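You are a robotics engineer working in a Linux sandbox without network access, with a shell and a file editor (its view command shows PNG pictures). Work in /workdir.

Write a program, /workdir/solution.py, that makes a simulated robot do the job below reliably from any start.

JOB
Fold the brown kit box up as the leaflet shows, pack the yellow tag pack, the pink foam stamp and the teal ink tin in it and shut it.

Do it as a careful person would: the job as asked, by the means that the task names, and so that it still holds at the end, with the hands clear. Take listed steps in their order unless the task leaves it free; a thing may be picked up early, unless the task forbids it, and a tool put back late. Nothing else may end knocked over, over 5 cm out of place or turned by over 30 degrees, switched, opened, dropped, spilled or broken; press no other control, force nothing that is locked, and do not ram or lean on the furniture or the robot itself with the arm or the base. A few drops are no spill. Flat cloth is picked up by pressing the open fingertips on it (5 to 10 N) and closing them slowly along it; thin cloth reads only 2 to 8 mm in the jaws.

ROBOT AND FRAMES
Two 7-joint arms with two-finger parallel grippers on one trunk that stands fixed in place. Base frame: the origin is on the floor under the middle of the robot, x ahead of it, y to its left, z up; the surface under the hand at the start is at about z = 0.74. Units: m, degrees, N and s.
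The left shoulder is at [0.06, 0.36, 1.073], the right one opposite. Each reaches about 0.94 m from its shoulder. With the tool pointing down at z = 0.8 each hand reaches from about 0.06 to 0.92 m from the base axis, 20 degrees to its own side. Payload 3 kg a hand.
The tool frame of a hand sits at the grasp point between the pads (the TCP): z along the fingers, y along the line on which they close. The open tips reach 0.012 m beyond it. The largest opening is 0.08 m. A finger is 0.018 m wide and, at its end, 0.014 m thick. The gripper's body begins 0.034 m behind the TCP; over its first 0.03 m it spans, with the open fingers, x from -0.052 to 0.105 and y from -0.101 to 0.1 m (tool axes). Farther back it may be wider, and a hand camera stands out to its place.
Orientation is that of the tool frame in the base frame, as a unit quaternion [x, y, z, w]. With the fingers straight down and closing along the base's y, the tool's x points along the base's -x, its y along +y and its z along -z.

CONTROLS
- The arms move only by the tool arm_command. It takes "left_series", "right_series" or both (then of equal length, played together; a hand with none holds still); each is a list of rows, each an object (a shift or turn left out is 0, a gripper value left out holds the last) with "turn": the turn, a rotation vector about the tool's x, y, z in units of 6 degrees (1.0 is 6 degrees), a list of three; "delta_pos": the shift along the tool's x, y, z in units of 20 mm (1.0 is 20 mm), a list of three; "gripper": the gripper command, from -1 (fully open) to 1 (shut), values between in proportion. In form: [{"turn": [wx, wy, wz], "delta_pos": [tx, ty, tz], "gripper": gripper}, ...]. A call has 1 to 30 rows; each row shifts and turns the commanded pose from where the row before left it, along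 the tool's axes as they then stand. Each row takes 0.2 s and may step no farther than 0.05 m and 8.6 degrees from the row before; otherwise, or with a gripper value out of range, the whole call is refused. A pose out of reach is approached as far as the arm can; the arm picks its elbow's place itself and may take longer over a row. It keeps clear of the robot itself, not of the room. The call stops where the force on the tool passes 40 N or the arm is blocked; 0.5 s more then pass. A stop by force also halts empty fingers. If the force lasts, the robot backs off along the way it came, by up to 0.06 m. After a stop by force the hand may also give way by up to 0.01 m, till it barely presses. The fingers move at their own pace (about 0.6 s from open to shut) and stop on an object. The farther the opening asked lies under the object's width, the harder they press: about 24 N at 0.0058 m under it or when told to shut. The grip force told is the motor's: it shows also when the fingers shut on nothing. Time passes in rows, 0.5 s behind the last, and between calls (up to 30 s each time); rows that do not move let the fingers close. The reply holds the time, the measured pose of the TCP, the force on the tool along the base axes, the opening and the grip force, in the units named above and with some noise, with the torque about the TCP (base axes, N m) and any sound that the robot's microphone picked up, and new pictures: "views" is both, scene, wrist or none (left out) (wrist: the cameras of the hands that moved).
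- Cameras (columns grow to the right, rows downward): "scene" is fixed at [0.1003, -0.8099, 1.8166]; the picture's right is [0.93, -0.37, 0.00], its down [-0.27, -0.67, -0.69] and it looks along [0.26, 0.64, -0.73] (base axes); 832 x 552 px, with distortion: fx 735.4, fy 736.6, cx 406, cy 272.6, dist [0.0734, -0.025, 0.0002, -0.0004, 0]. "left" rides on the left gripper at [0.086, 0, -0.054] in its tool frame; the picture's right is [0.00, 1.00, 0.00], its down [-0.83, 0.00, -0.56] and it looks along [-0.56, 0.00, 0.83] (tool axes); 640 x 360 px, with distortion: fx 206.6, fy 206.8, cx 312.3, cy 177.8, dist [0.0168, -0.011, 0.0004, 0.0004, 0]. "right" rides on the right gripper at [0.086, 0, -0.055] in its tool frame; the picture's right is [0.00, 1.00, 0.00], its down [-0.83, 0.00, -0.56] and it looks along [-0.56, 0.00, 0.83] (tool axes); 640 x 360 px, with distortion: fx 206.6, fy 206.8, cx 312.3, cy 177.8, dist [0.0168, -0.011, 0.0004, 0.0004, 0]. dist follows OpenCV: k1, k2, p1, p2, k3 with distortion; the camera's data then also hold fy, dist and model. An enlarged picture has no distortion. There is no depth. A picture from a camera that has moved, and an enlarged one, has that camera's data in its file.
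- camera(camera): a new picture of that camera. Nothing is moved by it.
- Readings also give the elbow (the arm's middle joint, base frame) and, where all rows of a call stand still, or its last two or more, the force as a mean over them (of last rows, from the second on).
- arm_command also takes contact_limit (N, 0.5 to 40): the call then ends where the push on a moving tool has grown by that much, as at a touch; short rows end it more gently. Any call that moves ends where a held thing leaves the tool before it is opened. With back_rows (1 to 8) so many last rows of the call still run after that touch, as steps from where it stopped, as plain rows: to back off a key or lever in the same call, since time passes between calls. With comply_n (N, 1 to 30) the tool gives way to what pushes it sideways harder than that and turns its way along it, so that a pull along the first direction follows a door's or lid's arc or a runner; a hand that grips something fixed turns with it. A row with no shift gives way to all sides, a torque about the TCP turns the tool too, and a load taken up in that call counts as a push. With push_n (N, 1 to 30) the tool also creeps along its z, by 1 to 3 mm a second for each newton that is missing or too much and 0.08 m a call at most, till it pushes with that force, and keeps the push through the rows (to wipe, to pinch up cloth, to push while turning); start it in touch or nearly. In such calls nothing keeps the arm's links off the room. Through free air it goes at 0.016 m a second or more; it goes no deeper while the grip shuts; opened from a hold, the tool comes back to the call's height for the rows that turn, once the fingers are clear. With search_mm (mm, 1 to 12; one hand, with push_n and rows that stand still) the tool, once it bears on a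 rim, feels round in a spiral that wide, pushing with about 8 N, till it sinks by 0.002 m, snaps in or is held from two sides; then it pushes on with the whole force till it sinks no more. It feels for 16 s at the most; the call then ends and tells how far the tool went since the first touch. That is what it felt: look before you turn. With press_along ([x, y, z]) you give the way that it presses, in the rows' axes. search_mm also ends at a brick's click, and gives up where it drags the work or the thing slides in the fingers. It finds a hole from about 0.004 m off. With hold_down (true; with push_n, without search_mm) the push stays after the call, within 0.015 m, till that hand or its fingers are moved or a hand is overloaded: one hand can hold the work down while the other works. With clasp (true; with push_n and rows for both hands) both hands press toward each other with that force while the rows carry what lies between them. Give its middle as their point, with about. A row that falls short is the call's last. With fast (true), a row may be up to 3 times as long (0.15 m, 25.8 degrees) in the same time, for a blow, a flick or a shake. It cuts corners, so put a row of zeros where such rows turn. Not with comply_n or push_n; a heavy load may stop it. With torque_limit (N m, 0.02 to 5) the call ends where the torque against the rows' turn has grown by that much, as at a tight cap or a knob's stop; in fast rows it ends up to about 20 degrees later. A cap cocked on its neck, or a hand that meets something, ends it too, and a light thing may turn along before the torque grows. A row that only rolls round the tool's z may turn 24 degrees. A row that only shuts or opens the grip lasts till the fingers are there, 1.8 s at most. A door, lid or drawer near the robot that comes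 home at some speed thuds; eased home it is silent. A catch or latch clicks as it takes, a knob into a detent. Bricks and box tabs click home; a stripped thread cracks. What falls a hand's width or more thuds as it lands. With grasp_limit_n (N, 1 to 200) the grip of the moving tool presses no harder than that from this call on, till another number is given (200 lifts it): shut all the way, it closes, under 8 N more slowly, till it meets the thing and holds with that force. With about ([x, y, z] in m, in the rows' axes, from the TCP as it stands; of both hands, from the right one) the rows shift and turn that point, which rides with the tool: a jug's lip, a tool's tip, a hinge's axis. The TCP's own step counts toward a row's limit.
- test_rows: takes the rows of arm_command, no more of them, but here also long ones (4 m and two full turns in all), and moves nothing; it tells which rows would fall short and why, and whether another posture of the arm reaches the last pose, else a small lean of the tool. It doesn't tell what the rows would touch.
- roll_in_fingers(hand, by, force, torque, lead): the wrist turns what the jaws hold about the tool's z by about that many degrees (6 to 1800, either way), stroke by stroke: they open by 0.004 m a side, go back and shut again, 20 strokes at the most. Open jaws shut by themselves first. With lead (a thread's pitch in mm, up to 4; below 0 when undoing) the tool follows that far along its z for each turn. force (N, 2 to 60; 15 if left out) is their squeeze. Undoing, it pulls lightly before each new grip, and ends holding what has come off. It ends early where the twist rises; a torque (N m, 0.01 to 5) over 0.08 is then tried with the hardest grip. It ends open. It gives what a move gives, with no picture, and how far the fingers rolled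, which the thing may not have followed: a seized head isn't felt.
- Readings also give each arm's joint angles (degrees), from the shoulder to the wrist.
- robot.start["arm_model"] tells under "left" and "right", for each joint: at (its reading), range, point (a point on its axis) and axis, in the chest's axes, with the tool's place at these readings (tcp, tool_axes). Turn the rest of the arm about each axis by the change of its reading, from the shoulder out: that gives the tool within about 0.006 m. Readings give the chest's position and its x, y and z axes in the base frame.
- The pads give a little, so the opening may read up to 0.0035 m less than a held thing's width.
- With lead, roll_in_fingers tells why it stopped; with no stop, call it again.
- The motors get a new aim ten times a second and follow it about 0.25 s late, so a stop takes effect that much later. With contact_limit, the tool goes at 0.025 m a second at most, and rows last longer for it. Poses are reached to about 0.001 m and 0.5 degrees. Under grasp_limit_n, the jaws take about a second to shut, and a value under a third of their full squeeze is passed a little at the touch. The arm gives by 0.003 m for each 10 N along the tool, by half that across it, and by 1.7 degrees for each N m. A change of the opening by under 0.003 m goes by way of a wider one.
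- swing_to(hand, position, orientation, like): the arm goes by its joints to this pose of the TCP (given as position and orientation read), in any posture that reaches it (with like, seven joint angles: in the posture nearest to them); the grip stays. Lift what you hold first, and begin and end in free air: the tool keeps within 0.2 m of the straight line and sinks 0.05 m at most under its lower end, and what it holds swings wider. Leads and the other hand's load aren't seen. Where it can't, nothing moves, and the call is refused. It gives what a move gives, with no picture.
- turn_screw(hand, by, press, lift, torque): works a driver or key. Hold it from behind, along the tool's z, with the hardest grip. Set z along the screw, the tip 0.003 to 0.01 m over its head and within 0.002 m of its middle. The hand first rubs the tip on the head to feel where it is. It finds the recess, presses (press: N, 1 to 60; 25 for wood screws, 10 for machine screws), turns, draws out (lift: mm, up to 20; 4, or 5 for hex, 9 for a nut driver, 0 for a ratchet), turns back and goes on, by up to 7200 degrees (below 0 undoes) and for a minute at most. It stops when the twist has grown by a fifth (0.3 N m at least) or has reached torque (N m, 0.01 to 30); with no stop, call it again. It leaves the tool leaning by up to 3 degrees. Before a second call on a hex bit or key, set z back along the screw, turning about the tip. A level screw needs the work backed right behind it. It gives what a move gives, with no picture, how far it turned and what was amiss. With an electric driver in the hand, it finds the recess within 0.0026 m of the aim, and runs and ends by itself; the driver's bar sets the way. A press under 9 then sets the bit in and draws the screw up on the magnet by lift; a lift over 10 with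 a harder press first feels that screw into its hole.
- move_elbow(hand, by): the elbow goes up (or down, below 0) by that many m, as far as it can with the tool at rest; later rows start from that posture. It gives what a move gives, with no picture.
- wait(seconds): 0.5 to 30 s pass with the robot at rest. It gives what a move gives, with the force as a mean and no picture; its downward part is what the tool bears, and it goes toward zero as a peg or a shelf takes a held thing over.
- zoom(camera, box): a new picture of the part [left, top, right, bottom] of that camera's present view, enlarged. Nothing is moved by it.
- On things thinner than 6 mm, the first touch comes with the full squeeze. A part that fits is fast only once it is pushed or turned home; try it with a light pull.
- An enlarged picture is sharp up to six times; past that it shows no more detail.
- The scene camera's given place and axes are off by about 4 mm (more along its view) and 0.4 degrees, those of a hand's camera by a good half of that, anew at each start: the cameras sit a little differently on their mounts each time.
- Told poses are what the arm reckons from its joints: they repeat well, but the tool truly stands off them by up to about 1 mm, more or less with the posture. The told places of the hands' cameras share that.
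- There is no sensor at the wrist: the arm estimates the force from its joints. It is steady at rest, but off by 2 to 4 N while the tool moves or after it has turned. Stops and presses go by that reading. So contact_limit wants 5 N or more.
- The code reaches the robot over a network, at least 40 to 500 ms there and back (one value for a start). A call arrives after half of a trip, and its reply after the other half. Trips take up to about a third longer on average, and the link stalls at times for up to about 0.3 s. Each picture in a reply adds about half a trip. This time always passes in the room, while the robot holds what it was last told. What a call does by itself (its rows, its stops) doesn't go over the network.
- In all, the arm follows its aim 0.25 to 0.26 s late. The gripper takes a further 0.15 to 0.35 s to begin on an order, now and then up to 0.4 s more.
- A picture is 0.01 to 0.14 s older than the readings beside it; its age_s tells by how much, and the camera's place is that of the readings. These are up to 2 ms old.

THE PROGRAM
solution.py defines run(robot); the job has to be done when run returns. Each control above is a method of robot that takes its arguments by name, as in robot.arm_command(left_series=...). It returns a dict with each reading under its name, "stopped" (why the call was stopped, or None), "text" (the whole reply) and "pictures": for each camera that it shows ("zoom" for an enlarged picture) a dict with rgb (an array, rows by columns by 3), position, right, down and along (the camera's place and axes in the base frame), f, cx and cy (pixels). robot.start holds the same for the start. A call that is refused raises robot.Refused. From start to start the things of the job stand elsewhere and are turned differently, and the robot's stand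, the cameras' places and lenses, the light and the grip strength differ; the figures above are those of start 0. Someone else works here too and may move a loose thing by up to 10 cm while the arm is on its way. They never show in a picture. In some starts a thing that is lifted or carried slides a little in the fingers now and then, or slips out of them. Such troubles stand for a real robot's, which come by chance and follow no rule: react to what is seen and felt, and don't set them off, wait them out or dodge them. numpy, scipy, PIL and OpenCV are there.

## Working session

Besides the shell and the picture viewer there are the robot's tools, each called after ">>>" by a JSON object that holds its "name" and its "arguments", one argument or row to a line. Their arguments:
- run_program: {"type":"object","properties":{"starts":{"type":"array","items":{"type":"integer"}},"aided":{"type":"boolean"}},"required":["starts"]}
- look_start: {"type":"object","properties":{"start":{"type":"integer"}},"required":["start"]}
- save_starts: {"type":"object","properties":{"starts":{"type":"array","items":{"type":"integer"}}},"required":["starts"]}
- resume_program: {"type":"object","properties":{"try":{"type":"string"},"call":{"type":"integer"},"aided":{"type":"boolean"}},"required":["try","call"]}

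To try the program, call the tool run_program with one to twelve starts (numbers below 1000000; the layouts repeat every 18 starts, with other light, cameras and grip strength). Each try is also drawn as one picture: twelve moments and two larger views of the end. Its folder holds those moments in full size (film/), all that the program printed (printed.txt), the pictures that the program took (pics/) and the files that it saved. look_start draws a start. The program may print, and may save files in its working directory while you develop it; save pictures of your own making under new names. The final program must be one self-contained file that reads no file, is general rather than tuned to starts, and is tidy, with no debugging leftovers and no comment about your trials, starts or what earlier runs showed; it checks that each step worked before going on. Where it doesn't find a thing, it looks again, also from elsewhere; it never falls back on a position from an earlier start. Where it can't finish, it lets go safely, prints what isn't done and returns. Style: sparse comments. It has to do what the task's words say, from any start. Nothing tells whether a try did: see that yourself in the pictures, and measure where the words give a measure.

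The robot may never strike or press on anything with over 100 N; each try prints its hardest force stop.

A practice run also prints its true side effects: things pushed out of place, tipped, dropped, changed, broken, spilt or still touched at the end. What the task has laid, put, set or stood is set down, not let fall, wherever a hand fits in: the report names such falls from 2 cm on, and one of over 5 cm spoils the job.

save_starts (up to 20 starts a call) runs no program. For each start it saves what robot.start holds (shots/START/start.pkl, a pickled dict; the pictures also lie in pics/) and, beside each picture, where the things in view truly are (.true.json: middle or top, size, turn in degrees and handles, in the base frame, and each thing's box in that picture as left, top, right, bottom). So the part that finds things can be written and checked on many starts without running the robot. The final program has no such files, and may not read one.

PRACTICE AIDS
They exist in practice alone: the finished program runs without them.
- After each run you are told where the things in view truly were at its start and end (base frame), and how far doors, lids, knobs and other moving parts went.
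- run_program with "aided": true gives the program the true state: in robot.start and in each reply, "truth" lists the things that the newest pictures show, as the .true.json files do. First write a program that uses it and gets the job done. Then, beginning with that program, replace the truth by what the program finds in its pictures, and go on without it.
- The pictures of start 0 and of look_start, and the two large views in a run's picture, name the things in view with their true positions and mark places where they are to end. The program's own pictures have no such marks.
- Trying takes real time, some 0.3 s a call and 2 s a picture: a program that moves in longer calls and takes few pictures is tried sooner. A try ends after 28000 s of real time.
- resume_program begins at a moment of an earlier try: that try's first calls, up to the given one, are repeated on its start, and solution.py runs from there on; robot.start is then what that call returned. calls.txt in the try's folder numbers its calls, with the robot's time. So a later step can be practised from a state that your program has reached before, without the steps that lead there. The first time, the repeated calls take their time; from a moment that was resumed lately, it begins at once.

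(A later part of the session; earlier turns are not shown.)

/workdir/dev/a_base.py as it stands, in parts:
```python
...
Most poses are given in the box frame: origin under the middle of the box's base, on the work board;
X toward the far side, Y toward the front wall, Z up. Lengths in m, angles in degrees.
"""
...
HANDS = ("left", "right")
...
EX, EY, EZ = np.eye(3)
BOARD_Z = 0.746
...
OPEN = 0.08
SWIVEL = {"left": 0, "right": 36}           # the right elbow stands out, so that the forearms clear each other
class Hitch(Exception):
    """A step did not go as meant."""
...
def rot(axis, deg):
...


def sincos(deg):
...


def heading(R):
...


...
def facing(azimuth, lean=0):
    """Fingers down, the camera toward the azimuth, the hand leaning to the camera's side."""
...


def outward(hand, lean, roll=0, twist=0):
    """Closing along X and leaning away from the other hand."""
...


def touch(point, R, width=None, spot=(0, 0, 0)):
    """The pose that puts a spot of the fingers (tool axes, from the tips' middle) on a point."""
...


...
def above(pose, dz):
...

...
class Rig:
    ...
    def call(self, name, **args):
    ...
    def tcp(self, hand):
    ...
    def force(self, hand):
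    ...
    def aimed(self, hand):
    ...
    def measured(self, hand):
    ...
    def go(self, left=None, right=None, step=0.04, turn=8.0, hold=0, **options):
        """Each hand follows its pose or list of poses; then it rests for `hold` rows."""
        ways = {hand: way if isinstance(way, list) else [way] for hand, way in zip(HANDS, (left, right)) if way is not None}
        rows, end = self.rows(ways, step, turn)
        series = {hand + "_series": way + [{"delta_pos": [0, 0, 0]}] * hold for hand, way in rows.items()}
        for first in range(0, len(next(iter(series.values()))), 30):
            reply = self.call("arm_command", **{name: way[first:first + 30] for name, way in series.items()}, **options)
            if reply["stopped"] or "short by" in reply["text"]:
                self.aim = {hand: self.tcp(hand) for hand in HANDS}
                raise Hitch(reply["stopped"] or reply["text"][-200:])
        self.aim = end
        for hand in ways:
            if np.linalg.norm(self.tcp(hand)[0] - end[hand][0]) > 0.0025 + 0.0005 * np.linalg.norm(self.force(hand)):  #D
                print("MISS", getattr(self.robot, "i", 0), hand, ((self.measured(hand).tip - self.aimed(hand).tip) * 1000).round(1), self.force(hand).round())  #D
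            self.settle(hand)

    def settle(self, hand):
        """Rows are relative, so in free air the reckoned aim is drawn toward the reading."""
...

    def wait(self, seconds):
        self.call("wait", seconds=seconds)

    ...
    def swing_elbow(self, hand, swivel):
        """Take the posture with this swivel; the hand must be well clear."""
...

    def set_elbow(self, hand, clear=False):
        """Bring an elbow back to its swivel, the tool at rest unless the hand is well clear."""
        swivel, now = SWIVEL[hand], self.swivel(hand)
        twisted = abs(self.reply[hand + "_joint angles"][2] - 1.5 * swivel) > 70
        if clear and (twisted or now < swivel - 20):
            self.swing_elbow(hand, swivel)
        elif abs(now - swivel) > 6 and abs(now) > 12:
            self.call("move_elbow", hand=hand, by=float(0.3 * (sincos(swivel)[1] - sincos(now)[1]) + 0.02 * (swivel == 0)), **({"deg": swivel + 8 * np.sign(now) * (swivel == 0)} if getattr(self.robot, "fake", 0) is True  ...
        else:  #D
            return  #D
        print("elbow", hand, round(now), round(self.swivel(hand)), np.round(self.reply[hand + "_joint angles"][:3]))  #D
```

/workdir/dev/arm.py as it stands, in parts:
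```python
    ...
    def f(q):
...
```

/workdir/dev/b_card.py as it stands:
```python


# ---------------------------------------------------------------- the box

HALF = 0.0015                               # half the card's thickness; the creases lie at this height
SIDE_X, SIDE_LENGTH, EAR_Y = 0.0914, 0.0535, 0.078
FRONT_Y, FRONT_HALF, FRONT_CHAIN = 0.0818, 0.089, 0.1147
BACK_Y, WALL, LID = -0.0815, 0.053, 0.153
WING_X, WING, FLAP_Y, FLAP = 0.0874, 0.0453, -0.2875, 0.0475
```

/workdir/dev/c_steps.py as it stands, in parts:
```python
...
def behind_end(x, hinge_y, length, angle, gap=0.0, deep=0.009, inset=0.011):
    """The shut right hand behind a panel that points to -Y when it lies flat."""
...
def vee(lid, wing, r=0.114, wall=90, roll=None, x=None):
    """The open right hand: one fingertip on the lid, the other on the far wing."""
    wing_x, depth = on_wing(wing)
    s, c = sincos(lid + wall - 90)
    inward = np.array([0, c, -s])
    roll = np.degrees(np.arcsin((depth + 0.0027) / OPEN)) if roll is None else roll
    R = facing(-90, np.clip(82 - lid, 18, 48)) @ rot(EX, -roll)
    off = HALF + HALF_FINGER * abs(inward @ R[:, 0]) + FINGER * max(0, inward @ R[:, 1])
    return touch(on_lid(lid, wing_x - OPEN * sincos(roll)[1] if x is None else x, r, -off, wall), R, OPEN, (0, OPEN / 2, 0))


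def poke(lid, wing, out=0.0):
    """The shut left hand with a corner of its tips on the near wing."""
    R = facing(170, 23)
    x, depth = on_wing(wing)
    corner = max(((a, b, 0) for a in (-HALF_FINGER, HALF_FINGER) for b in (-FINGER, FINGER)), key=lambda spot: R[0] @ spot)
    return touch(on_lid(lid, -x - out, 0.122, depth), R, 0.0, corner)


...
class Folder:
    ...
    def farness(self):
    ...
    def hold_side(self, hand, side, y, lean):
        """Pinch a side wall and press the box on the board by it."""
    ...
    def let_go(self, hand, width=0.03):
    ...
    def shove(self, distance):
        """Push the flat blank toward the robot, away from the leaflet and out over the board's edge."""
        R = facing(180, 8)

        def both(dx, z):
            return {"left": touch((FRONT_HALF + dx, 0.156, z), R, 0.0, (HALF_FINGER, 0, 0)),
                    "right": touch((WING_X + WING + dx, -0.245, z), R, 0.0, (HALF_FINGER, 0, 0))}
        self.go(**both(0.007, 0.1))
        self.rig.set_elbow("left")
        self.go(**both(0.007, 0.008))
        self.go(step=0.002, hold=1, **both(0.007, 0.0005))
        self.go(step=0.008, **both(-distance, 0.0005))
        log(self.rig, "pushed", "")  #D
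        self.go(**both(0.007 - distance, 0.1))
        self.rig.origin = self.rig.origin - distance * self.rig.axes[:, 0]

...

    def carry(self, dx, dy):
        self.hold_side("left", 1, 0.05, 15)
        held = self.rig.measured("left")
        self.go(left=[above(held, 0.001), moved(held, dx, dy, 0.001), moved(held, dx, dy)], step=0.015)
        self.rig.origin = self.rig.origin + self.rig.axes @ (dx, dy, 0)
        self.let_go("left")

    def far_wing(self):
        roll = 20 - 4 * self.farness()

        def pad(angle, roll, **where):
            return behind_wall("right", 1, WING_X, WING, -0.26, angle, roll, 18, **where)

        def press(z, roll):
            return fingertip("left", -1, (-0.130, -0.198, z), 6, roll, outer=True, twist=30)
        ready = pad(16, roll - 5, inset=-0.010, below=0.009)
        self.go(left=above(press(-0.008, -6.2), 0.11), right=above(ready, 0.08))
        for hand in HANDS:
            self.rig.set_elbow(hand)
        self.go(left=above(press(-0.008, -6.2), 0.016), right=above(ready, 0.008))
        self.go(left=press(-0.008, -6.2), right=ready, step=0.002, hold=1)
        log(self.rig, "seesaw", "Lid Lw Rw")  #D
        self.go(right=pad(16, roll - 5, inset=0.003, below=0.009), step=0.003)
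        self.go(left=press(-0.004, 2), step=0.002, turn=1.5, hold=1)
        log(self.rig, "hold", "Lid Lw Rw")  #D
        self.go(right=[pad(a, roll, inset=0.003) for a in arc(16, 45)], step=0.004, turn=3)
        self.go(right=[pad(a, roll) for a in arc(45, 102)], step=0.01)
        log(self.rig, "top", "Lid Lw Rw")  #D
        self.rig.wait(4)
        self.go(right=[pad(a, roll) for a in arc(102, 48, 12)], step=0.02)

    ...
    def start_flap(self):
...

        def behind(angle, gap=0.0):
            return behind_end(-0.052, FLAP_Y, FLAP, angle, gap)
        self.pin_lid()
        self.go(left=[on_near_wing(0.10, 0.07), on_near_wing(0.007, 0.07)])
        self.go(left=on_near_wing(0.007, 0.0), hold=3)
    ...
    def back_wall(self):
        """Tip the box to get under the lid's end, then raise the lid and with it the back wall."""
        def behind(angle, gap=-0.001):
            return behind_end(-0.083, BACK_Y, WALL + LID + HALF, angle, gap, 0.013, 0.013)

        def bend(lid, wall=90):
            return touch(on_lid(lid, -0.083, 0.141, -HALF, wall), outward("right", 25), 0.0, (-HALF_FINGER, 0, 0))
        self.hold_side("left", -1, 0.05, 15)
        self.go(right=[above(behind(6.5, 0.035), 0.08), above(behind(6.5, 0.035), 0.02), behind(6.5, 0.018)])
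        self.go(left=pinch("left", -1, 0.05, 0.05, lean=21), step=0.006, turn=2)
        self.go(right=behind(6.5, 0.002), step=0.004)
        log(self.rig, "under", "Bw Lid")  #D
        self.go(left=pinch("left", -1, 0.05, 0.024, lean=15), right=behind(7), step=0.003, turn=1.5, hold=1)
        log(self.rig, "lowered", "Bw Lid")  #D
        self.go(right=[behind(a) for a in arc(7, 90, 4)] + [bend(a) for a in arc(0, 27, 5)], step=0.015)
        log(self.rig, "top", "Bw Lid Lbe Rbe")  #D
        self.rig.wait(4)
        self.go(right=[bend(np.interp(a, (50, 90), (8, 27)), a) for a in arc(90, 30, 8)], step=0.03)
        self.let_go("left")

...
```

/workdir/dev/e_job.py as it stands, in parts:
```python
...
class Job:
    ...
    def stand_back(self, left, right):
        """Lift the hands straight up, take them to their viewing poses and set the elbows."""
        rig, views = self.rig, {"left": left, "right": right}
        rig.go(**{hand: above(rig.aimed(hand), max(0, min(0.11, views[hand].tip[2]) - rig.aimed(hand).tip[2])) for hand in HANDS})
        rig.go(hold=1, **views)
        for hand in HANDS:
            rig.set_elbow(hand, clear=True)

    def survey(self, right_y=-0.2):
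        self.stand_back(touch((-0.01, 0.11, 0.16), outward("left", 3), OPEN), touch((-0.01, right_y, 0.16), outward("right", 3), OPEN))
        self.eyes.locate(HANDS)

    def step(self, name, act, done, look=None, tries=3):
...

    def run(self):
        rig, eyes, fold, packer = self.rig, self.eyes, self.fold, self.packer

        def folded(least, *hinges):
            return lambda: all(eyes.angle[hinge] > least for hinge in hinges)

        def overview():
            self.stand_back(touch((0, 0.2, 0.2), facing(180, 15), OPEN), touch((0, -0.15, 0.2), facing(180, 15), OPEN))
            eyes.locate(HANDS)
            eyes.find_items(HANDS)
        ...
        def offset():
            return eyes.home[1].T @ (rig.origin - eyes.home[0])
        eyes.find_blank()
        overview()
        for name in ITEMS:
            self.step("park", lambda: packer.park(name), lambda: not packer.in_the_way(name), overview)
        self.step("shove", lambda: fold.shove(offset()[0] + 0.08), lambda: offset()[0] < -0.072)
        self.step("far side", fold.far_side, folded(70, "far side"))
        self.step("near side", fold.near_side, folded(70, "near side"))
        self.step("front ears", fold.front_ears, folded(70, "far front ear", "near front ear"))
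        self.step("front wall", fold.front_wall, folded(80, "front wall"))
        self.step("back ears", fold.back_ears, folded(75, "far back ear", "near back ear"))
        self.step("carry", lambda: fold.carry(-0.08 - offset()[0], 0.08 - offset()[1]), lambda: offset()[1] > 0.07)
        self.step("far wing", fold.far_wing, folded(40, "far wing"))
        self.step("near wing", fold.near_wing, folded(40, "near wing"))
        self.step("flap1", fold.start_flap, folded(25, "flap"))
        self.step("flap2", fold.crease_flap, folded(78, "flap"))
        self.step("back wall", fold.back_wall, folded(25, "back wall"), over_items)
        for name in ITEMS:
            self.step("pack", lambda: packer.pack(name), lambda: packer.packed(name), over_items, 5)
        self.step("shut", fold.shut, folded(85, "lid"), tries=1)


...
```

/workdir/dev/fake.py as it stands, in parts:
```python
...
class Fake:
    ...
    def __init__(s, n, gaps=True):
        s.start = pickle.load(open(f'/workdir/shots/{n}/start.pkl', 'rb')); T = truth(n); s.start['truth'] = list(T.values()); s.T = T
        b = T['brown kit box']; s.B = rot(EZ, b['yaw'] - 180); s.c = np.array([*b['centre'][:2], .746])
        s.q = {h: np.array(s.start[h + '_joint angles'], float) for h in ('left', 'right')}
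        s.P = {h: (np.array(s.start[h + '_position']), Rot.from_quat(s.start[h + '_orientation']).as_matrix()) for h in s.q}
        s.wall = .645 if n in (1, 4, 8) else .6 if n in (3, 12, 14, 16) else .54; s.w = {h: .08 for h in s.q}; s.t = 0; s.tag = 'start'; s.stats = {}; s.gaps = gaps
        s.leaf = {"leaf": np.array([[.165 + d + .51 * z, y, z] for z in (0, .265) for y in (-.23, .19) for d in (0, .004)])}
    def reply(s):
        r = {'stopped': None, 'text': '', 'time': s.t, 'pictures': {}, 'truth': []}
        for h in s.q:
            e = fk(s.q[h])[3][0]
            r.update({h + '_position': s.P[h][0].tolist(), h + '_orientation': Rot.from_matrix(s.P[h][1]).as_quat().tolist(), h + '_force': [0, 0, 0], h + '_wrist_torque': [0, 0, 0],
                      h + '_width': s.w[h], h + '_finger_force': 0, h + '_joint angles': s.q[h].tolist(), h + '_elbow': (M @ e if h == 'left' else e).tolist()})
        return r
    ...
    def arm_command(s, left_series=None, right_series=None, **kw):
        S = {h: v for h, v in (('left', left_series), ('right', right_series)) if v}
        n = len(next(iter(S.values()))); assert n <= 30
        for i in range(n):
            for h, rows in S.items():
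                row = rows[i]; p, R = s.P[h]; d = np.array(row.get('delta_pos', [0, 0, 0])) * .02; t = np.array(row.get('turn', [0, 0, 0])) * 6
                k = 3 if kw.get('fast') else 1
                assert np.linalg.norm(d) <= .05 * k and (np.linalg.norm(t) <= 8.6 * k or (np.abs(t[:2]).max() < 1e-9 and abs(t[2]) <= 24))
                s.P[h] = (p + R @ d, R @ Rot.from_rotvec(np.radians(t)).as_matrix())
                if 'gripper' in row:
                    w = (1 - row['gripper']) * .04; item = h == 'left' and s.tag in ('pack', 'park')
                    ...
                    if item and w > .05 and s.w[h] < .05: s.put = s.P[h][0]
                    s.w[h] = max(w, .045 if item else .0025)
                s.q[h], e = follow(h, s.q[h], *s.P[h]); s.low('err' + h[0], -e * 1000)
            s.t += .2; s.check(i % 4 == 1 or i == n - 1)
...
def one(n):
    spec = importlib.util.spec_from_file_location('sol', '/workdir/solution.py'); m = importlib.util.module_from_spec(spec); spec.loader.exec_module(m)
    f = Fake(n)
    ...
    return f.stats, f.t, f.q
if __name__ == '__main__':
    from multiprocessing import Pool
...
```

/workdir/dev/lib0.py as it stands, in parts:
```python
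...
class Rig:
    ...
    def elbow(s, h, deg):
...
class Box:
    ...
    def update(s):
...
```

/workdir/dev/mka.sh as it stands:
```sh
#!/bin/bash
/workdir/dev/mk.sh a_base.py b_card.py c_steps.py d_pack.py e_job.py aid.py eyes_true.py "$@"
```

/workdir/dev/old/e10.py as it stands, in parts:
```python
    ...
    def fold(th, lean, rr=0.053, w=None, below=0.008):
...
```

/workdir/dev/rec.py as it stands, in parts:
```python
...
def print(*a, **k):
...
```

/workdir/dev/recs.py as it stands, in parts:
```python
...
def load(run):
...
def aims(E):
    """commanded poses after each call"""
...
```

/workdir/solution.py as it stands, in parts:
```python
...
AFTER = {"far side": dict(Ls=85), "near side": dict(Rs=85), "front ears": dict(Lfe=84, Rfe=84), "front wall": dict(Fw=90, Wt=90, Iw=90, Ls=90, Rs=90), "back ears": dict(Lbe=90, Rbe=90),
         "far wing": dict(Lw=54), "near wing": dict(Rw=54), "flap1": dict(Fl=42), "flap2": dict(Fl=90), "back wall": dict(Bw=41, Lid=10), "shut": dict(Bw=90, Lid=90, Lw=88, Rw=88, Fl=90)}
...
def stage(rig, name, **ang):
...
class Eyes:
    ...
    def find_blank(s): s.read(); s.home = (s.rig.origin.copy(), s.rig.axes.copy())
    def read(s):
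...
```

```bash
cd /workdir/dev; cat > t.py <<'EOF'
import sys; from recs import *
for run, i in (('051_start0', 106), ('051_start2', 176), ('051_start7', 175), ('051_start14', 241), ('051_start0', 181)):
    E = load(run); A = aims(E); name, kw, r, tag = E[i]; h = 'right'; p, R = A[i - 1][h]; ds = []
    for row in kw[h + '_series']:
        p, R = p + R @ np.array(row.get('delta_pos', [0, 0, 0])) * .02, R @ Rot.from_rotvec(np.radians(np.array(row.get('turn', [0, 0, 0])) * 6)).as_matrix(); ds.append(round(1000 * np.linalg.norm(p - r[h + '_position'])))
    print(run, len(ds), ds, round(r['time'] - E[i - 1][2]['time'], 1), [round(1000 * np.linalg.norm(A[j][h][0] - E[j][2][h + '_position']), 1) for j in range(i + 1, min(len(E), i + 5))])
EOF
python3 t.py
```

```text
051_start0 21 [72, 67, 61, 53, 46, 39, 32, 24, 16, 7, 3, 12, 22, 31, 37, 43, 49, 55, 62, 68, 74] 2.9 [np.float64(0.2), np.float64(0.4), np.float64(0.0), np.float64(0.9)]
051_start2 27 [276, 265, 254, 243, 231, 219, 207, 195, 182, 169, 156, 143, 130, 116, 103, 90, 77, 64, 51, 37, 24, 13, 2, 9, 20, 31, 42] 5.3 [np.float64(0.1), np.float64(0.2), np.float64(0.0), np.float64(0.0)]
051_start7 27 [260, 249, 237, 225, 213, 201, 189, 176, 163, 150, 136, 123, 109, 95, 82, 69, 56, 42, 29, 16, 2, 9, 20, 31, 42, 53, 64] 5.2 [np.float64(0.3), np.float64(0.4), np.float64(1.0), np.float64(1.0)]
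051_start14 9 [4, 8, 12, 16, 19, 18, 18, 19, 22] 1.1 [np.float64(0.1), np.float64(1.2), np.float64(0.9), np.float64(0.9)]
051_start0 10 [85, 68, 50, 33, 15, 2, 20, 37, 55, 55] 2.0 []
```

```bash
cd /workdir/dev; python3 - <<'EOF'
s = open('a_base.py').read()
a = s.index('            if reply["stopped"] or "short by" in reply["text"]:'); b = s.index('    def wait(self')
s = s[:a] + '''            short = [line for line in reply["text"].splitlines() if "short by" in line]
            if reply["stopped"] or short:
                self.aim.update({hand: self.tcp(hand) for hand in (HANDS if reply["stopped"] else ways)})
                raise Hitch(reply["stopped"] or short[0])
        self.aim = end
        for hand in ways:  #D
            if np.linalg.norm(self.tcp(hand)[0] - end[hand][0]) > 0.0025 + 0.0005 * np.linalg.norm(self.force(hand)):  #D
                print("MISS", getattr(self.robot, "i", 0), hand, ((self.measured(hand).tip - self.aimed(hand).tip) * 1000).round(1), self.force(hand).round())  #D

''' + s[b:]
a = s.index('    def set_elbow(self')
s = s[:a] + '''    def settle(self, hand, swivel=None, clear=False):
        """In free air: draw the reckoned aim toward the reading, since rows are relative, and set the elbow."""
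        (p, R), (p2, R2) = self.aim[hand], self.tcp(hand)
        weight = 1 if np.linalg.norm(p2 - p) > 0.002 else 0.5
        self.aim[hand] = p + weight * (p2 - p), Rotation.from_matrix([R, R2]).mean([1 - weight, weight]).as_matrix()
        swivel, now = SWIVEL[hand] if swivel is None else swivel, self.swivel(hand)
        twisted = abs(self.reply[hand + "_joint angles"][2] - 1.5 * swivel) > 70
        if clear and (twisted or now < swivel - 20):
            self.swing_elbow(hand, swivel)
        elif abs(now - swivel) > 6 and abs(now) > 12:
            self.call("move_elbow", hand=hand, by=float(0.3 * (sincos(swivel)[1] - sincos(now)[1]) + 0.02 * (swivel == 0)), **({"deg": swivel + 8 * np.sign(now) * (swivel == 0)} if getattr(self.robot, "fake", 0) is True else {}))
        else:  #D
            return  #D
        print("elbow", hand, round(now), round(self.swivel(hand)), np.round(self.reply[hand + "_joint angles"][:3]))  #D
'''
open('a_base.py', 'w').write(s)
EOF
sed -i 's/set_elbow/settle/g' c_steps.py d_pack.py e_job.py; ./mka.sh
cat > scan.py <<'EOF'
"""scan.py steps xs ys yaws [right swivel]: worst normalised margin for a box at these base poses"""
import sys, io, contextlib, importlib.util, itertools
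from fake import *
STATE = {}
ORDER = ["far side", "near side", "front ears", "front wall", "back ears", "far wing", "near wing", "flap1", "flap2", "back wall", "shut"]
def mod():
    spec = importlib.util.spec_from_file_location('sol', '/workdir/solution.py'); m = importlib.util.module_from_spec(spec); spec.loader.exec_module(m); return m
def sim(steps, x, y, yaw, off=-0.08, sw=None):
    m = mod(); f = Fake(3); f.wall = .54; f.B = rot(EZ, yaw); f.c = np.array([x, y, .746]) - f.B @ [off, 0, 0]
    if sw is not None: m.SWIVEL["right"] = sw
    f.T['brown kit box'] = {'centre': [x, y, .747], 'yaw': yaw + 180}; f.gaps = False
    with contextlib.redirect_stdout(io.StringIO()):
        j = m.Job(f); j.eyes.find_blank(); j.eyes.home = (f.c, f.B); F = j.fold
        acts = dict(zip(ORDER, (F.far_side, F.near_side, F.front_ears, F.front_wall, F.back_ears, F.far_wing, F.near_wing, F.start_flap, F.crease_flap, F.back_wall, F.shut)))
        for k in ORDER[:ORDER.index(steps[0])]: m.stage(j.rig, "pre", **m.AFTER.get(k, {}))
        m.stage(j.rig, "pre"); j.survey(); j.rig.swing_elbow("left", 0); j.survey(); f.stats.clear(); f.gaps = True
        for k in steps:
            m.stage(j.rig, k); acts[k](); m.stage(j.rig, k + ">", **m.AFTER.get(k, {})); j.survey()
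    return f.stats
def margins(st):
    out = []
    for tag, d in st.items():
        for k, (v, e) in d.items():
            m = v / 10 if k[0] == 'J' else (v - 4) / 15 if k == 'arm' else (v - 27) / 15 if k[:2] == 'q4' else v / 40 if k == 'wall' else -1 if k[:3] == 'err' and v < -1 else None
            if m is not None: out.append((m, tag.replace(' ', '')[:6] + ('>' * tag.endswith('>')) + ':' + (k[1] + e if k[0] == 'J' else k)))
    return sorted(out)
def job(a): return margins(sim(*a))
if __name__ == '__main__':
    from multiprocessing import Pool
    steps = sys.argv[1].split(','); xs, ys, yaws = ([float(v) for v in a.split(',')] for a in sys.argv[2:5]); sws = [float(v) for v in sys.argv[5].split(',')] if len(sys.argv) > 5 else [None]
    G = list(itertools.product(sws, yaws, ys, xs))
    with Pool(2) as p: res = p.map(job, [(steps, x, y, yaw, -0.08, sw) for sw, yaw, y, x in G])
    for i in range(0, len(G), len(xs)): print('sw', G[i][0], 'yaw', G[i][1], 'y', G[i][2], '|', ' | '.join(f"{r[0][0]:.1f} {r[0][1]}" for r in res[i:i + len(xs)]))
EOF
time python3 scan.py "back wall,shut" .47,.53,.59,.65 -.1,-.03,.04 0,12 36
```

```text
sw 36.0 yaw 0.0 y -0.1 | 0.8 backwa:rq4 | 1.9 backwa:rq4 | 2.1 shut:rq2 | 2.0 shut:rq2
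sw 36.0 yaw 0.0 y -0.03 | 0.1 backwa:arm | 0.9 backwa:arm | 1.2 backwa:arm | 1.4 backwa:arm
sw 36.0 yaw 0.0 y 0.04 | -0.3 backwa:arm | -0.3 backwa:arm | -0.1 backwa:arm | 0.3 backwa:arm
sw 36.0 yaw 12.0 y -0.1 | 1.6 backwa:rq4 | 1.2 tuck:arm | 1.9 tuck:arm | -1.0 shut:errr
sw 36.0 yaw 12.0 y -0.03 | 1.7 ramp:lq4 | 0.4 tuck:arm | 0.6 tuck:arm | 1.1 shut:q4r
sw 36.0 yaw 12.0 y 0.04 | -1.9 shut>>:wall | 0.6 backwa:arm | 0.1 tuck:arm | -1.0 rel:errr
real	0m25.048s
user	0m49.003s
sys	0m0.134s
```

```bash
cd /workdir/dev; python3 scan.py "back wall,shut" .47,.51,.55,.6,.66 -.16,-.11,-.07 -5,0,5 36; echo; python3 scan.py "flap1,flap2" .44,.51,.55,.6,.66 -.11,-.04,.04 0,8 36
```

```text
sw 36.0 yaw -5.0 y -0.16 | 0.5 backwa:rq4 | 1.2 backwa:rq4 | 1.9 backwa:rq4 | 2.2 shut:rq2 | 2.0 shut:rq2
sw 36.0 yaw -5.0 y -0.11 | 0.4 backwa:rq4 | 1.1 backwa:rq4 | 1.8 backwa:rq4 | 1.9 backwa:arm | 1.8 backwa:arm
sw 36.0 yaw -5.0 y -0.07 | 0.4 backwa:rq4 | 1.0 backwa:arm | 1.1 backwa:arm | 1.2 backwa:arm | 1.3 backwa:arm
sw 36.0 yaw 0.0 y -0.16 | 0.8 backwa:rq4 | 1.5 backwa:rq4 | 2.2 backwa:rq4 | 2.2 shut:rq2 | 1.9 shut:rq2
sw 36.0 yaw 0.0 y -0.11 | 0.8 backwa:rq4 | 1.5 backwa:rq4 | 2.2 backwa:rq4 | 2.1 shut:rq2 | 2.0 shut:rq2
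sw 36.0 yaw 0.0 y -0.07 | 0.8 backwa:rq4 | 1.5 backwa:rq4 | 1.9 backwa:arm | 2.0 backwa:arm | 2.0 shut:rq2
sw 36.0 yaw 5.0 y -0.16 | 1.0 backwa:rq4 | 1.7 backwa:rq4 | 2.3 shut:rq2 | 2.1 shut:rq2 | 1.7 shut:rq2
sw 36.0 yaw 5.0 y -0.11 | 1.2 backwa:rq4 | 1.9 backwa:rq4 | 2.1 tuck:arm | 2.1 shut:rq2 | 1.8 shut:rq2
sw 36.0 yaw 5.0 y -0.07 | 1.2 backwa:rq4 | 1.9 backwa:rq4 | 1.6 tuck:arm | 1.7 tuck:arm | 1.8 shut:rq2

sw 36.0 yaw 0.0 y -0.11 | 1.3 flap2>>:rq4 | 1.3 flap1:arm | 0.9 flap1:arm | 0.6 flap1:arm | -1.0 flap1:errl
sw 36.0 yaw 0.0 y -0.04 | 1.1 flap1>>:rq4 | 2.3 flap2>>:rq4 | 2.5 flap1:arm | 1.7 flap1:arm | 1.1 flap1:arm
sw 36.0 yaw 0.0 y 0.04 | 0.9 flap1>>:rq4 | 2.1 flap2>>:rq4 | 2.7 flap1>>:wall | 2.8 flap1:arm | 2.8 flap1:arm
sw 36.0 yaw 8.0 y -0.11 | 0.3 flap1:arm | 0.0 flap1:arm | -0.2 flap1:arm | -1.0 flap1:errl | -1.0 flap1:errl
sw 36.0 yaw 8.0 y -0.04 | 2.0 flap2>>:rq4 | 1.0 flap1:arm | 0.6 flap1:arm | 0.3 flap1:arm | -1.0 flap1:errl
sw 36.0 yaw 8.0 y 0.04 | 1.3 flap2:lq4 | 2.2 flap2>>:lq4 | 1.8 flap1:arm | 1.2 flap1:arm | 0.5 flap1:arm
```

```bash
cd /workdir/dev; python3 scan.py "far wing,near wing" .44,.5,.57,.65 -.02,.04,.1,.15 -6,2,10 36; echo; python3 scan.py "front ears,front wall,back ears" .44,.49,.53,.58,.65 -.13,-.07,0,.06 -6,2,10 36
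```

```text
sw 36.0 yaw -6.0 y -0.02 | 1.4 nearwi>:rq4 | 2.4 nearwi>:rq4 | 3.1 farwin:arm | 3.0 farwin:arm
sw 36.0 yaw -6.0 y 0.04 | 1.7 nearwi>:rq4 | 2.4 farwin>:wall | 2.6 nearwi>:wall | 2.8 nearwi>:wall
sw 36.0 yaw -6.0 y 0.1 | 1.8 nearwi>:lq4 | 2.1 farwin>:wall | 2.2 nearwi>:wall | 2.3 nearwi>:wall
sw 36.0 yaw -6.0 y 0.15 | 1.3 nearwi>:lq4 | 2.0 nearwi>:wall | 1.8 nearwi>:wall | 1.9 nearwi>:wall
sw 36.0 yaw 2.0 y -0.02 | 1.9 farwin>:rq4 | 2.8 farwin>:wall | 1.4 nearwi:arm | 0.5 nearwi:arm
sw 36.0 yaw 2.0 y 0.04 | 2.1 nearwi>:wall | 2.4 farwin>:wall | 2.6 farwin>:wall | 1.2 nearwi:arm
sw 36.0 yaw 2.0 y 0.1 | 1.7 nearwi>:lq4 | 2.1 nearwi>:wall | 2.2 farwin>:wall | 2.4 nearwi>:wall
sw 36.0 yaw 2.0 y 0.15 | 1.3 nearwi>:lq4 | 2.0 nearwi>:wall | 1.9 farwin>:wall | 2.0 nearwi>:wall
sw 36.0 yaw 10.0 y -0.02 | 1.4 nearwi:arm | 0.6 nearwi:arm | -0.1 nearwi:arm | -0.3 nearwi:arm
sw 36.0 yaw 10.0 y 0.04 | 1.9 nearwi>:lq4 | 1.6 nearwi:arm | 0.5 nearwi:arm | -0.1 nearwi:arm
sw 36.0 yaw 10.0 y 0.1 | 1.4 nearwi>:lq4 | 2.0 nearwi>:wall | 1.3 nearwi:arm | -1.4 farwin:q4r
sw 36.0 yaw 10.0 y 0.15 | 1.2 nearwi>:lq4 | 1.9 nearwi>:wall | 2.0 farwin>:wall | -1.2 farwin:q4r
Traceback (most recent call last):
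  File "/workdir/dev/scan.py", line 32, in <module>
    with Pool(2) as p: res = p.map(job, [(steps, x, y, yaw, -0.08, sw) for sw, yaw, y, x in G])
                             ~~~~~^^^^^^^^^^^^^^^^^^^^^^^^^^^^^^^^^^^^^^^^^^^^^^^^^^^^^^^^^^^^^
multiprocessing.pool.MaybeEncodingError: Error sending result: '<multiprocessing.pool.ExceptionWithTraceback object at 0x7fd9e3d1dfd0>'. Reason: 'PicklingError("Can't pickle <class 'sol.Hitch'>: import of module 'sol' failed")'
```

```bash
cd /workdir/dev; python3 - <<'EOF'
s = open('fake.py').read()
s = s.replace("s.w[h] = max(w, .045 if item else .0025)", "s.w[h] = max(w, .045 if item else .009 if h == 'left' and s.tag == 'front wall' else .0025)")
s = s.replace("r = {'stopped': None, 'text': '',", "r = {'stopped': None, 'text': 'heard: click' * (s.tag == 'front wall'),")
open('fake.py', 'w').write(s)
EOF
python3 scan.py "front ears,front wall,back ears" .44,.49,.53,.58,.65 -.13,-.07,0,.06 -6,0,10 36; echo;  python3 scan.py "far side,near side" .44,.49,.57,.65 -.1,-.03,.06 -6,2,10 36
```

```text
sw 36.0 yaw -6.0 y -0.13 | -1.0 backea:errr | 0.1 backea:rq4 | 1.0 backea:rq4 | 1.8 backea:rq4 | -1.3 backea>:q4l
sw 36.0 yaw -6.0 y -0.07 | 0.0 backea:rq4 | 0.5 backea:rq4 | 1.4 backea:rq4 | 2.1 backea:rq4 | 1.0 fronte:q4l
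sw 36.0 yaw -6.0 y 0.0 | 0.4 backea:rq4 | -1.0 backea:errr | 2.0 backea:rq4 | 1.9 fronte:arm | 1.1 fronte:arm
sw 36.0 yaw -6.0 y 0.06 | -0.5 frontw>:wall | 1.0 fronte:lq4 | 1.6 fronte:lq4 | 1.5 fronte:arm | 0.8 fronte:arm
sw 36.0 yaw 0.0 y -0.13 | -1.0 backea:errr | 0.4 backea:rq4 | 1.2 backea:rq4 | 2.0 backea:rq4 | 0.6 fronte:q4l
sw 36.0 yaw 0.0 y -0.07 | 0.1 backea:rq4 | 0.7 backea:rq4 | 1.5 backea:rq4 | 2.0 fronte:arm | 1.3 fronte:arm
sw 36.0 yaw 0.0 y 0.0 | 0.5 backea:rq4 | 1.5 fronte:lq4 | 1.9 fronte:arm | 1.4 fronte:arm | 0.7 fronte:arm
sw 36.0 yaw 0.0 y 0.06 | -1.6 frontw>:wall | 1.0 fronte:lq4 | 1.3 fronte:arm | 0.9 fronte:arm | 0.1 fronte:arm
sw 36.0 yaw 10.0 y -0.13 | 0.2 backea:rq4 | 0.9 backea:rq4 | 1.6 backea:rq4 | 1.4 frontw:arm | 0.7 frontw:arm
sw 36.0 yaw 10.0 y -0.07 | 0.3 backea:rq4 | 1.2 backea:rq4 | 1.8 backea:rq4 | 1.8 frontw:arm | 1.0 frontw:arm
sw 36.0 yaw 10.0 y 0.0 | 0.2 frontw>:wall | 1.1 fronte:arm | 0.9 fronte:arm | 0.9 fronte:arm | 0.7 fronte:arm
sw 36.0 yaw 10.0 y 0.06 | 0.0 frontw>:lq1 | 0.3 fronte:arm | 0.1 fronte:arm | -0.1 fronte:arm | -1.0 backea:errr

sw 36.0 yaw -6.0 y -0.1 | -1.0 nearsi>:errr | 0.1 nearsi:arm | 0.1 nearsi:arm | -1.2 farsid:q4l
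sw 36.0 yaw -6.0 y -0.03 | -0.3 nearsi:arm | -0.3 nearsi:arm | -0.3 nearsi:arm | -1.4 farsid:q4l
sw 36.0 yaw -6.0 y 0.06 | -0.3 nearsi:arm | -0.3 nearsi:arm | -0.3 nearsi:arm | -0.3 nearsi:arm
sw 36.0 yaw 2.0 y -0.1 | 0.0 nearsi:rq6 | 1.3 nearsi:arm | 1.1 nearsi:arm | -1.0 farsid:errl
sw 36.0 yaw 2.0 y -0.03 | 0.4 nearsi:arm | 0.2 nearsi:arm | 0.1 nearsi:arm | 0.3 nearsi:arm
sw 36.0 yaw 2.0 y 0.06 | -0.3 nearsi:arm | -0.3 nearsi:arm | -0.3 nearsi:arm | -0.3 nearsi:arm
sw 36.0 yaw 10.0 y -0.1 | 0.5 nearsi>:rq4 | 1.6 nearsi>:rq4 | 2.1 nearsi:arm | 1.6 farsid:q4l
sw 36.0 yaw 10.0 y -0.03 | 1.3 nearsi>:rq4 | 1.7 nearsi:arm | 1.4 nearsi:arm | 1.4 nearsi:arm
sw 36.0 yaw 10.0 y 0.06 | -0.3 nearsi:arm | -0.3 nearsi:arm | 0.0 nearsi:arm | 0.3 nearsi:arm
```

```bash
cd /workdir/dev; cat > var.py <<'EOF'
"""var.py steps 'x,y,yaw ...' 'old=>new;old=>new' ...: margins of source variants"""
import sys, types, scan
from multiprocessing import Pool
SRC = open('/workdir/solution.py').read()
def job(a):
    steps, pose, subs = a; s = SRC
    for sub in filter(None, subs.split(';;')):
        o, n = sub.split('=>'); assert o in s, o; s = s.replace(o, n)
    def mod():
        m = types.ModuleType('sol'); exec(compile(s, 'sol', 'exec'), m.__dict__); return m
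    scan.mod = mod; st = scan.sim(steps, *pose); r = scan.margins(st)[0]
    g = lambda k: min(((d[k][0], d[k][1]) for t, d in st.items() if k in d and not t.endswith('>')), default=(99, ''))
    return f"{r[0]:.1f} {r[1]}", [g(k) for k in ('hand', 'zl', 'zr', 'boxl', 'boxr')]
if __name__ == '__main__':
    steps = sys.argv[1].split(','); poses = [tuple(map(float, p.split(','))) for p in sys.argv[2].split()]
    with Pool(2) as p:
        for subs in sys.argv[3:]:
            res = p.map(job, [(steps, pose, subs) for pose in poses])
            print(' | '.join(r[0] for r in res), '#', *[f"{v:.0f}:{e}" for v, e in (min(r[1][i] for r in res) for i in range(5))])
EOF
L=".44,-.04,-3 .44,.04,-6 .47,.06,2 .52,-.1,5 .61,.06,3 .65,0,-5 .575,0,10"
P='(0.022, 0.04, -0.009), 15, -14, outer=True'; R='SIDE_LENGTH, -0.04, angle, roll, 8 + 8'
python3 var.py "near side" "$L" "" "$P=>(0.022, 0.058, -0.009), 15, -14, outer=True" "$P=>(0.022, 0.058, -0.009), 15, -14, outer=True;;$R=>SIDE_LENGTH, -0.06, angle, roll, 8 + 8" "$P=>(0.022, 0.058, -0.009), 19, -10, outer=True;;$R=>SIDE_LENGTH, -0.06, angle, roll, 8 + 8" "$P=>(0.022, 0.058, -0.009), 19, -14, outer=True, twist=-10;;$R=>SIDE_LENGTH, -0.06, angle, roll, 8 + 8" "$P=>(0.022, 0.058, -0.009), 19, -14, outer=True, twist=10;;$R=>SIDE_LENGTH, -0.06, angle, roll, 8 + 8"
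```

```text
-0.3 nearsi:arm | -0.3 nearsi:arm | -0.3 nearsi:arm | 1.5 nearsi:arm | -0.3 nearsi:arm | -0.3 nearsi:arm | 0.8 nearsi:arm # 17:body-block 20:body 23:body 0:body-Ls 30:-
0.1 nearsi:arm | -0.3 nearsi:arm | -0.3 nearsi:arm | 2.1 nearsi>:rq4 | 0.3 nearsi:arm | 0.4 nearsi:arm | 1.7 nearsi:arm # 34:body-block 20:body 23:body 0:body-Ls 30:-
0.8 nearsi>:rq4 | -0.3 nearsi:arm | -0.1 nearsi:arm | 2.0 nearsi>:rq4 | 1.2 nearsi:arm | 1.3 nearsi:arm | 2.9 nearsi:arm # 40:- 20:body 23:body 0:body-Ls 30:-
0.8 nearsi>:rq4 | 1.4 nearsi:arm | 1.1 nearsi:arm | 2.0 nearsi>:rq4 | 2.3 nearsi:arm | 2.3 nearsi:arm | 2.9 nearsi:arm # 40:- 17:cam 23:body 0:body-Lfe 30:-
0.8 nearsi>:rq4 | 1.6 nearsi>:rq4 | 1.7 nearsi:arm | 2.0 nearsi>:rq4 | 2.4 nearsi:arm | 2.4 nearsi:arm | 2.8 nearsi:arm # 40:- 18:body 23:body 0:body-Lfe 30:-
0.8 nearsi>:rq4 | 1.0 nearsi:arm | -0.1 nearsi:arm | 2.0 nearsi>:rq4 | 1.3 nearsi:arm | 1.5 nearsi:arm | 3.0 nearsi:lq6 # 40:- 18:body 23:body 0:body-Lfe 30:-
```

```bash
cd /workdir/dev; sed -i 's/(0.022, 0.04, -0.009), 15, -14, outer=True/(0.022, 0.058, -0.009), 18, -12, outer=True, twist=-10/; s/SIDE_LENGTH, -0.04, angle, roll, 8 + 8/SIDE_LENGTH, -0.06, angle, roll, 8 + 8/' c_steps.py; ./mka.sh; python3 scan.py "back ears" .44,.48,.57,.65 -.05,0,.03,.06 0 36; echo; python3 scan.py "front ears,front wall" .44,.48,.57,.65 -.1,-.04,.02,.065 -6,2,10 36;  python3 scan.py "front ears,front wall" .44,.48,.57,.65 .02,.065 2,10 46
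```

```text
sw 36.0 yaw 0.0 y -0.05 | 0.2 backea:rq4 | 0.8 backea:rq4 | 2.2 backea:rq4 | 2.5 backea:rq2
sw 36.0 yaw 0.0 y 0.0 | 0.8 backea:rq4 | 1.3 backea:rq4 | 2.6 backea:rq4 | 2.3 backea:rq2
sw 36.0 yaw 0.0 y 0.03 | -1.0 backea:errr | 1.7 backea:rq4 | 2.9 backea>:wall | 2.2 backea:rq2
sw 36.0 yaw 0.0 y 0.06 | -1.0 backea:errr | 2.1 backea:rq4 | 2.6 backea>:wall | 2.1 backea:rq2

sw 36.0 yaw -6.0 y -0.1 | 1.3 fronte>:rq4 | 2.0 frontw>:rq4 | 2.6 fronte:arm | -1.3 fronte:q4l
sw 36.0 yaw -6.0 y -0.04 | 1.3 fronte:lq4 | 1.8 fronte:lq4 | 2.3 fronte:arm | 1.3 fronte:arm
sw 36.0 yaw -6.0 y 0.02 | 0.7 fronte:lq4 | 1.2 fronte:lq4 | 1.9 fronte:arm | 1.0 fronte:arm
sw 36.0 yaw -6.0 y 0.065 | -0.7 frontw>:wall | 0.9 fronte:lq4 | 1.7 fronte:arm | 0.7 fronte:arm
sw 36.0 yaw 2.0 y -0.1 | 1.8 frontw>:rq4 | 2.3 fronte:lq4 | 2.3 fronte:arm | 1.6 fronte:arm
sw 36.0 yaw 2.0 y -0.04 | 1.3 fronte:lq4 | 1.7 fronte:lq4 | 1.7 fronte:arm | 1.1 fronte:arm
sw 36.0 yaw 2.0 y 0.02 | 0.1 frontw>:wall | 1.2 fronte:lq4 | 1.1 fronte:arm | 0.4 fronte:arm
sw 36.0 yaw 2.0 y 0.065 | -2.1 frontw>:wall | 0.8 fronte:lq4 | 0.7 fronte:arm | -0.1 fronte:arm
sw 36.0 yaw 10.0 y -0.1 | 2.0 fronte:lq4 | 2.3 fronte:lq4 | 1.7 frontw:arm | 0.9 frontw:arm
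sw 36.0 yaw 10.0 y -0.04 | 1.4 fronte:lq4 | 1.7 fronte:lq4 | 1.7 fronte:arm | 1.1 frontw:arm
sw 36.0 yaw 10.0 y 0.02 | -1.0 frontw>:wall | 0.9 fronte:arm | 0.6 fronte:arm | 0.5 fronte:arm
sw 36.0 yaw 10.0 y 0.065 | 0.0 frontw>:lq1 | -0.1 frontw>:wall | -0.1 fronte:arm | -0.1 fronte:arm
sw 46.0 yaw 2.0 y 0.02 | 0.1 frontw>:wall | 1.2 fronte:lq4 | 1.9 fronte:arm | 0.9 fronte:arm
sw 46.0 yaw 2.0 y 0.065 | -2.1 frontw>:wall | 0.8 fronte:lq4 | 1.4 fronte:arm | 0.5 fronte:arm
sw 46.0 yaw 10.0 y 0.02 | -1.0 frontw>:wall | 1.2 fronte:lq4 | 1.3 fronte:arm | 0.9 fronte:arm
sw 46.0 yaw 10.0 y 0.065 | 0.0 frontw>:lq1 | -0.1 frontw>:wall | 0.7 fronte:arm | 0.1 fronte:arm
```

```bash
cd /workdir/dev; python3 - <<'EOF'
s = open('c_steps.py').read()
a = s.index('    def carry(self'); b = s.index('    def far_wing(self')
s = s[:a] + '''    def carry(self, hand, side, origin, yaw):
        """Slide the box to a place on the board by a side wall."""
        self.hold_side(hand, side, *((0.05, 15) if hand == "left" else (-0.04, 12)))
        held = self.rig.measured(hand)
        self.go(**{hand: above(held, 0.001)})
        self.rig.origin, self.rig.axes = origin, rot(EZ, yaw)
        self.go(step=0.015, turn=2, **{hand: [above(held, 0.001), held]})
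        self.let_go(hand)

''' + s[b:]
open('c_steps.py', 'w').write(s)
s = open('e_job.py').read()
s = s.replace('''        self.stand_back(touch((-0.01, 0.11, 0.16), outward("left", 3), OPEN), touch((-0.01, right_y, 0.16), outward("right", 3), OPEN))
''', '''        x = np.clip(0.53 - self.rig.origin[0], -0.01, 0.07)
        self.stand_back(touch((x, 0.11, 0.16), outward("left", 3), OPEN), touch((x, right_y, 0.16), outward("right", 3), OPEN))
''')
s = s.replace('''    def run(self):
''', '''    def move_box(self, hand, side, x, y, yaw):
        """Each group of steps has a place where the arms reach well and keep clear of each other."""
        rig, origin = self.rig, np.array([x, y, BOARD_Z])
        self.step("carry", lambda: self.fold.carry(hand, side, origin, yaw),
                  lambda: np.linalg.norm(rig.origin - origin) < 0.008 and abs(heading(rig.axes) - yaw) < 3)

    def line(self, offset, y):
        """Where a line along the board, this far beyond the blank's first place, has this y."""
        (x0, y0, _), (s, c) = self.eyes.home[0], sincos(heading(self.eyes.home[1]))
        return x0 + (offset - (y - y0) * s) / c

    def handy_x(self, y, most):
        farthest = min(self.line(most, y + dy) for dy in (-0.2, 0.13))
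        return max(min(0.56, farthest), *(self.line(-0.08, y + dy) for dy in (-0.08, 0.08)))

    def run(self):
''')
s = s.replace('''        self.step("front ears", fold''', '''        home_y, home_yaw = eyes.home[0][1], heading(eyes.home[1])
        y = min(home_y, -0.04)
        self.move_box("right", 1, self.handy_x(y, -0.045), y, max(home_yaw, 0))
        self.step("front ears", fold''')
s = s.replace('''        self.step("carry", lambda: fold.carry(-0.08 - offset()[0], 0.08 - offset()[1]), lambda: offset()[1] > 0.07)
''', '''        y = min(home_y + 0.1, 0.06)
        self.move_box("left", 1, self.line(-0.083, y - 0.2), y, min(home_yaw, 0))
''')
s = s.replace('''        self.step("back wall", fold''', '''        y = max(home_y - 0.14, -0.075)
        self.move_box("left", -1, self.handy_x(y, -0.015), y, 3)
        self.step("back wall", fold''')
open('e_job.py', 'w').write(s)
EOF
./mka.sh; cat > all.py <<'EOF'
import sys, scan, fake
from multiprocessing import Pool
def job(n):
    st, t, q = fake.one(n); r = scan.margins(st)
    lf = min((d['leaf'][0], t + ':' + d['leaf'][1]) for t, d in st.items() if 'leaf' in d)
    return f"{n}: " + ', '.join(f"{m:.1f} {w}" for m, w in r[:5] if m < 1.0) + (f" leaf {lf}" if lf[0] < 12 else '')
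if __name__ == '__main__':
    with Pool(2) as p: print(*p.map(job, [int(a) for a in sys.argv[1:]] or range(18)), sep='\n')
EOF
time python3 all.py
```

```text
0: 0.4 pack:wall, 0.5 flap1>>:rq4, 0.5 flap2>>:rq4, 0.7 flap2:rq4, 0.7 backea:rq4 leaf (0, 'shove:rblock')
1:  leaf (0, 'shove:rblock')
2: 0.6 pack:wall, 0.7 pack:lq4, 0.7 backea:rq4, 0.8 flap2>>:rq4, 0.8 flap1>>:rq4 leaf (0, 'shove:rblock')
3:  leaf (0, 'shove:rblock')
4:  leaf (0, 'shove:rblock')
5:  leaf (0, 'shove:rblock')
6: 0.6 pack:wall, 1.0 pack:lq4 leaf (0, 'shove:rblock')
7: 0.2 flap1>>:rq4, 0.3 flap2>>:rq4, 0.5 flap2:rq4, 0.7 backea:rq4 leaf (0, 'shove:rblock')
8:  leaf (0, 'shove:rblock')
9: 0.8 start:wall leaf (0, 'shove:rblock')
10: 0.6 start:wall leaf (0, 'shove:rblock')
11:  leaf (0, 'shove:rblock')
12:  leaf (0, 'shove:rblock')
13:  leaf (0, 'shove:rblock')
14: 0.7 pack:wall leaf (0, 'shove:rblock')
15:  leaf (0, 'shove:rblock')
16:  leaf (0, 'shove:rblock')
17: 0.8 start:wall leaf (0, 'shove:rblock')
real	1m22.029s
user	2m42.125s
sys	0m0.148s
```

```bash
cd /workdir/dev; python3 - <<'EOF'
s = open('c_steps.py').read()
s = s.replace("R = facing(180, 8)\n", "R = facing(180, 11)\n").replace("(WING_X + WING + dx, -0.245, z)", "(WING_X + WING + dx, -0.254, z)")
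s = s.replace('''        def behind(angle, gap=0.0):
            return behind_end(-0.052, FLAP_Y, FLAP, angle, gap)
        self.hold_side("left", -1, 0.05, 15)
        self.go(right=[above(behind(35''', '''        side = 1 if self.farness() < 0.5 else -1

        def behind(angle, gap=0.0):
            return behind_end(side * 0.052, FLAP_Y, FLAP, angle, gap)
        self.hold_side("left", side, 0.05, 15)
        self.go(right=[above(behind(35''')
open('c_steps.py', 'w').write(s)
s = open('e_job.py').read()
s = s.replace("min(0.11, views[hand].tip[2])", "0.085")
open('e_job.py', 'w').write(s)
EOF
./mka.sh; python3 all.py 0 2 7 8 16 4
```

```text
0: 0.4 pack:wall, 0.6 flap1>>:rq4, 0.7 backea:rq4 leaf (7, 'back ears:rbody')
2: 0.6 pack:wall, 0.7 pack:lq4, 0.7 backea:rq4, 1.0 flap1>>:rq4 leaf (3, 'pack:lbody')
7: 0.4 flap1>>:rq4, 0.9 backea:rq4 leaf (9, 'shove:rblock')
8:  leaf (9, 'shove:rblock')
16:  leaf (9, 'shove:rblock')
4:  leaf (8, 'front ears:lbody')
```

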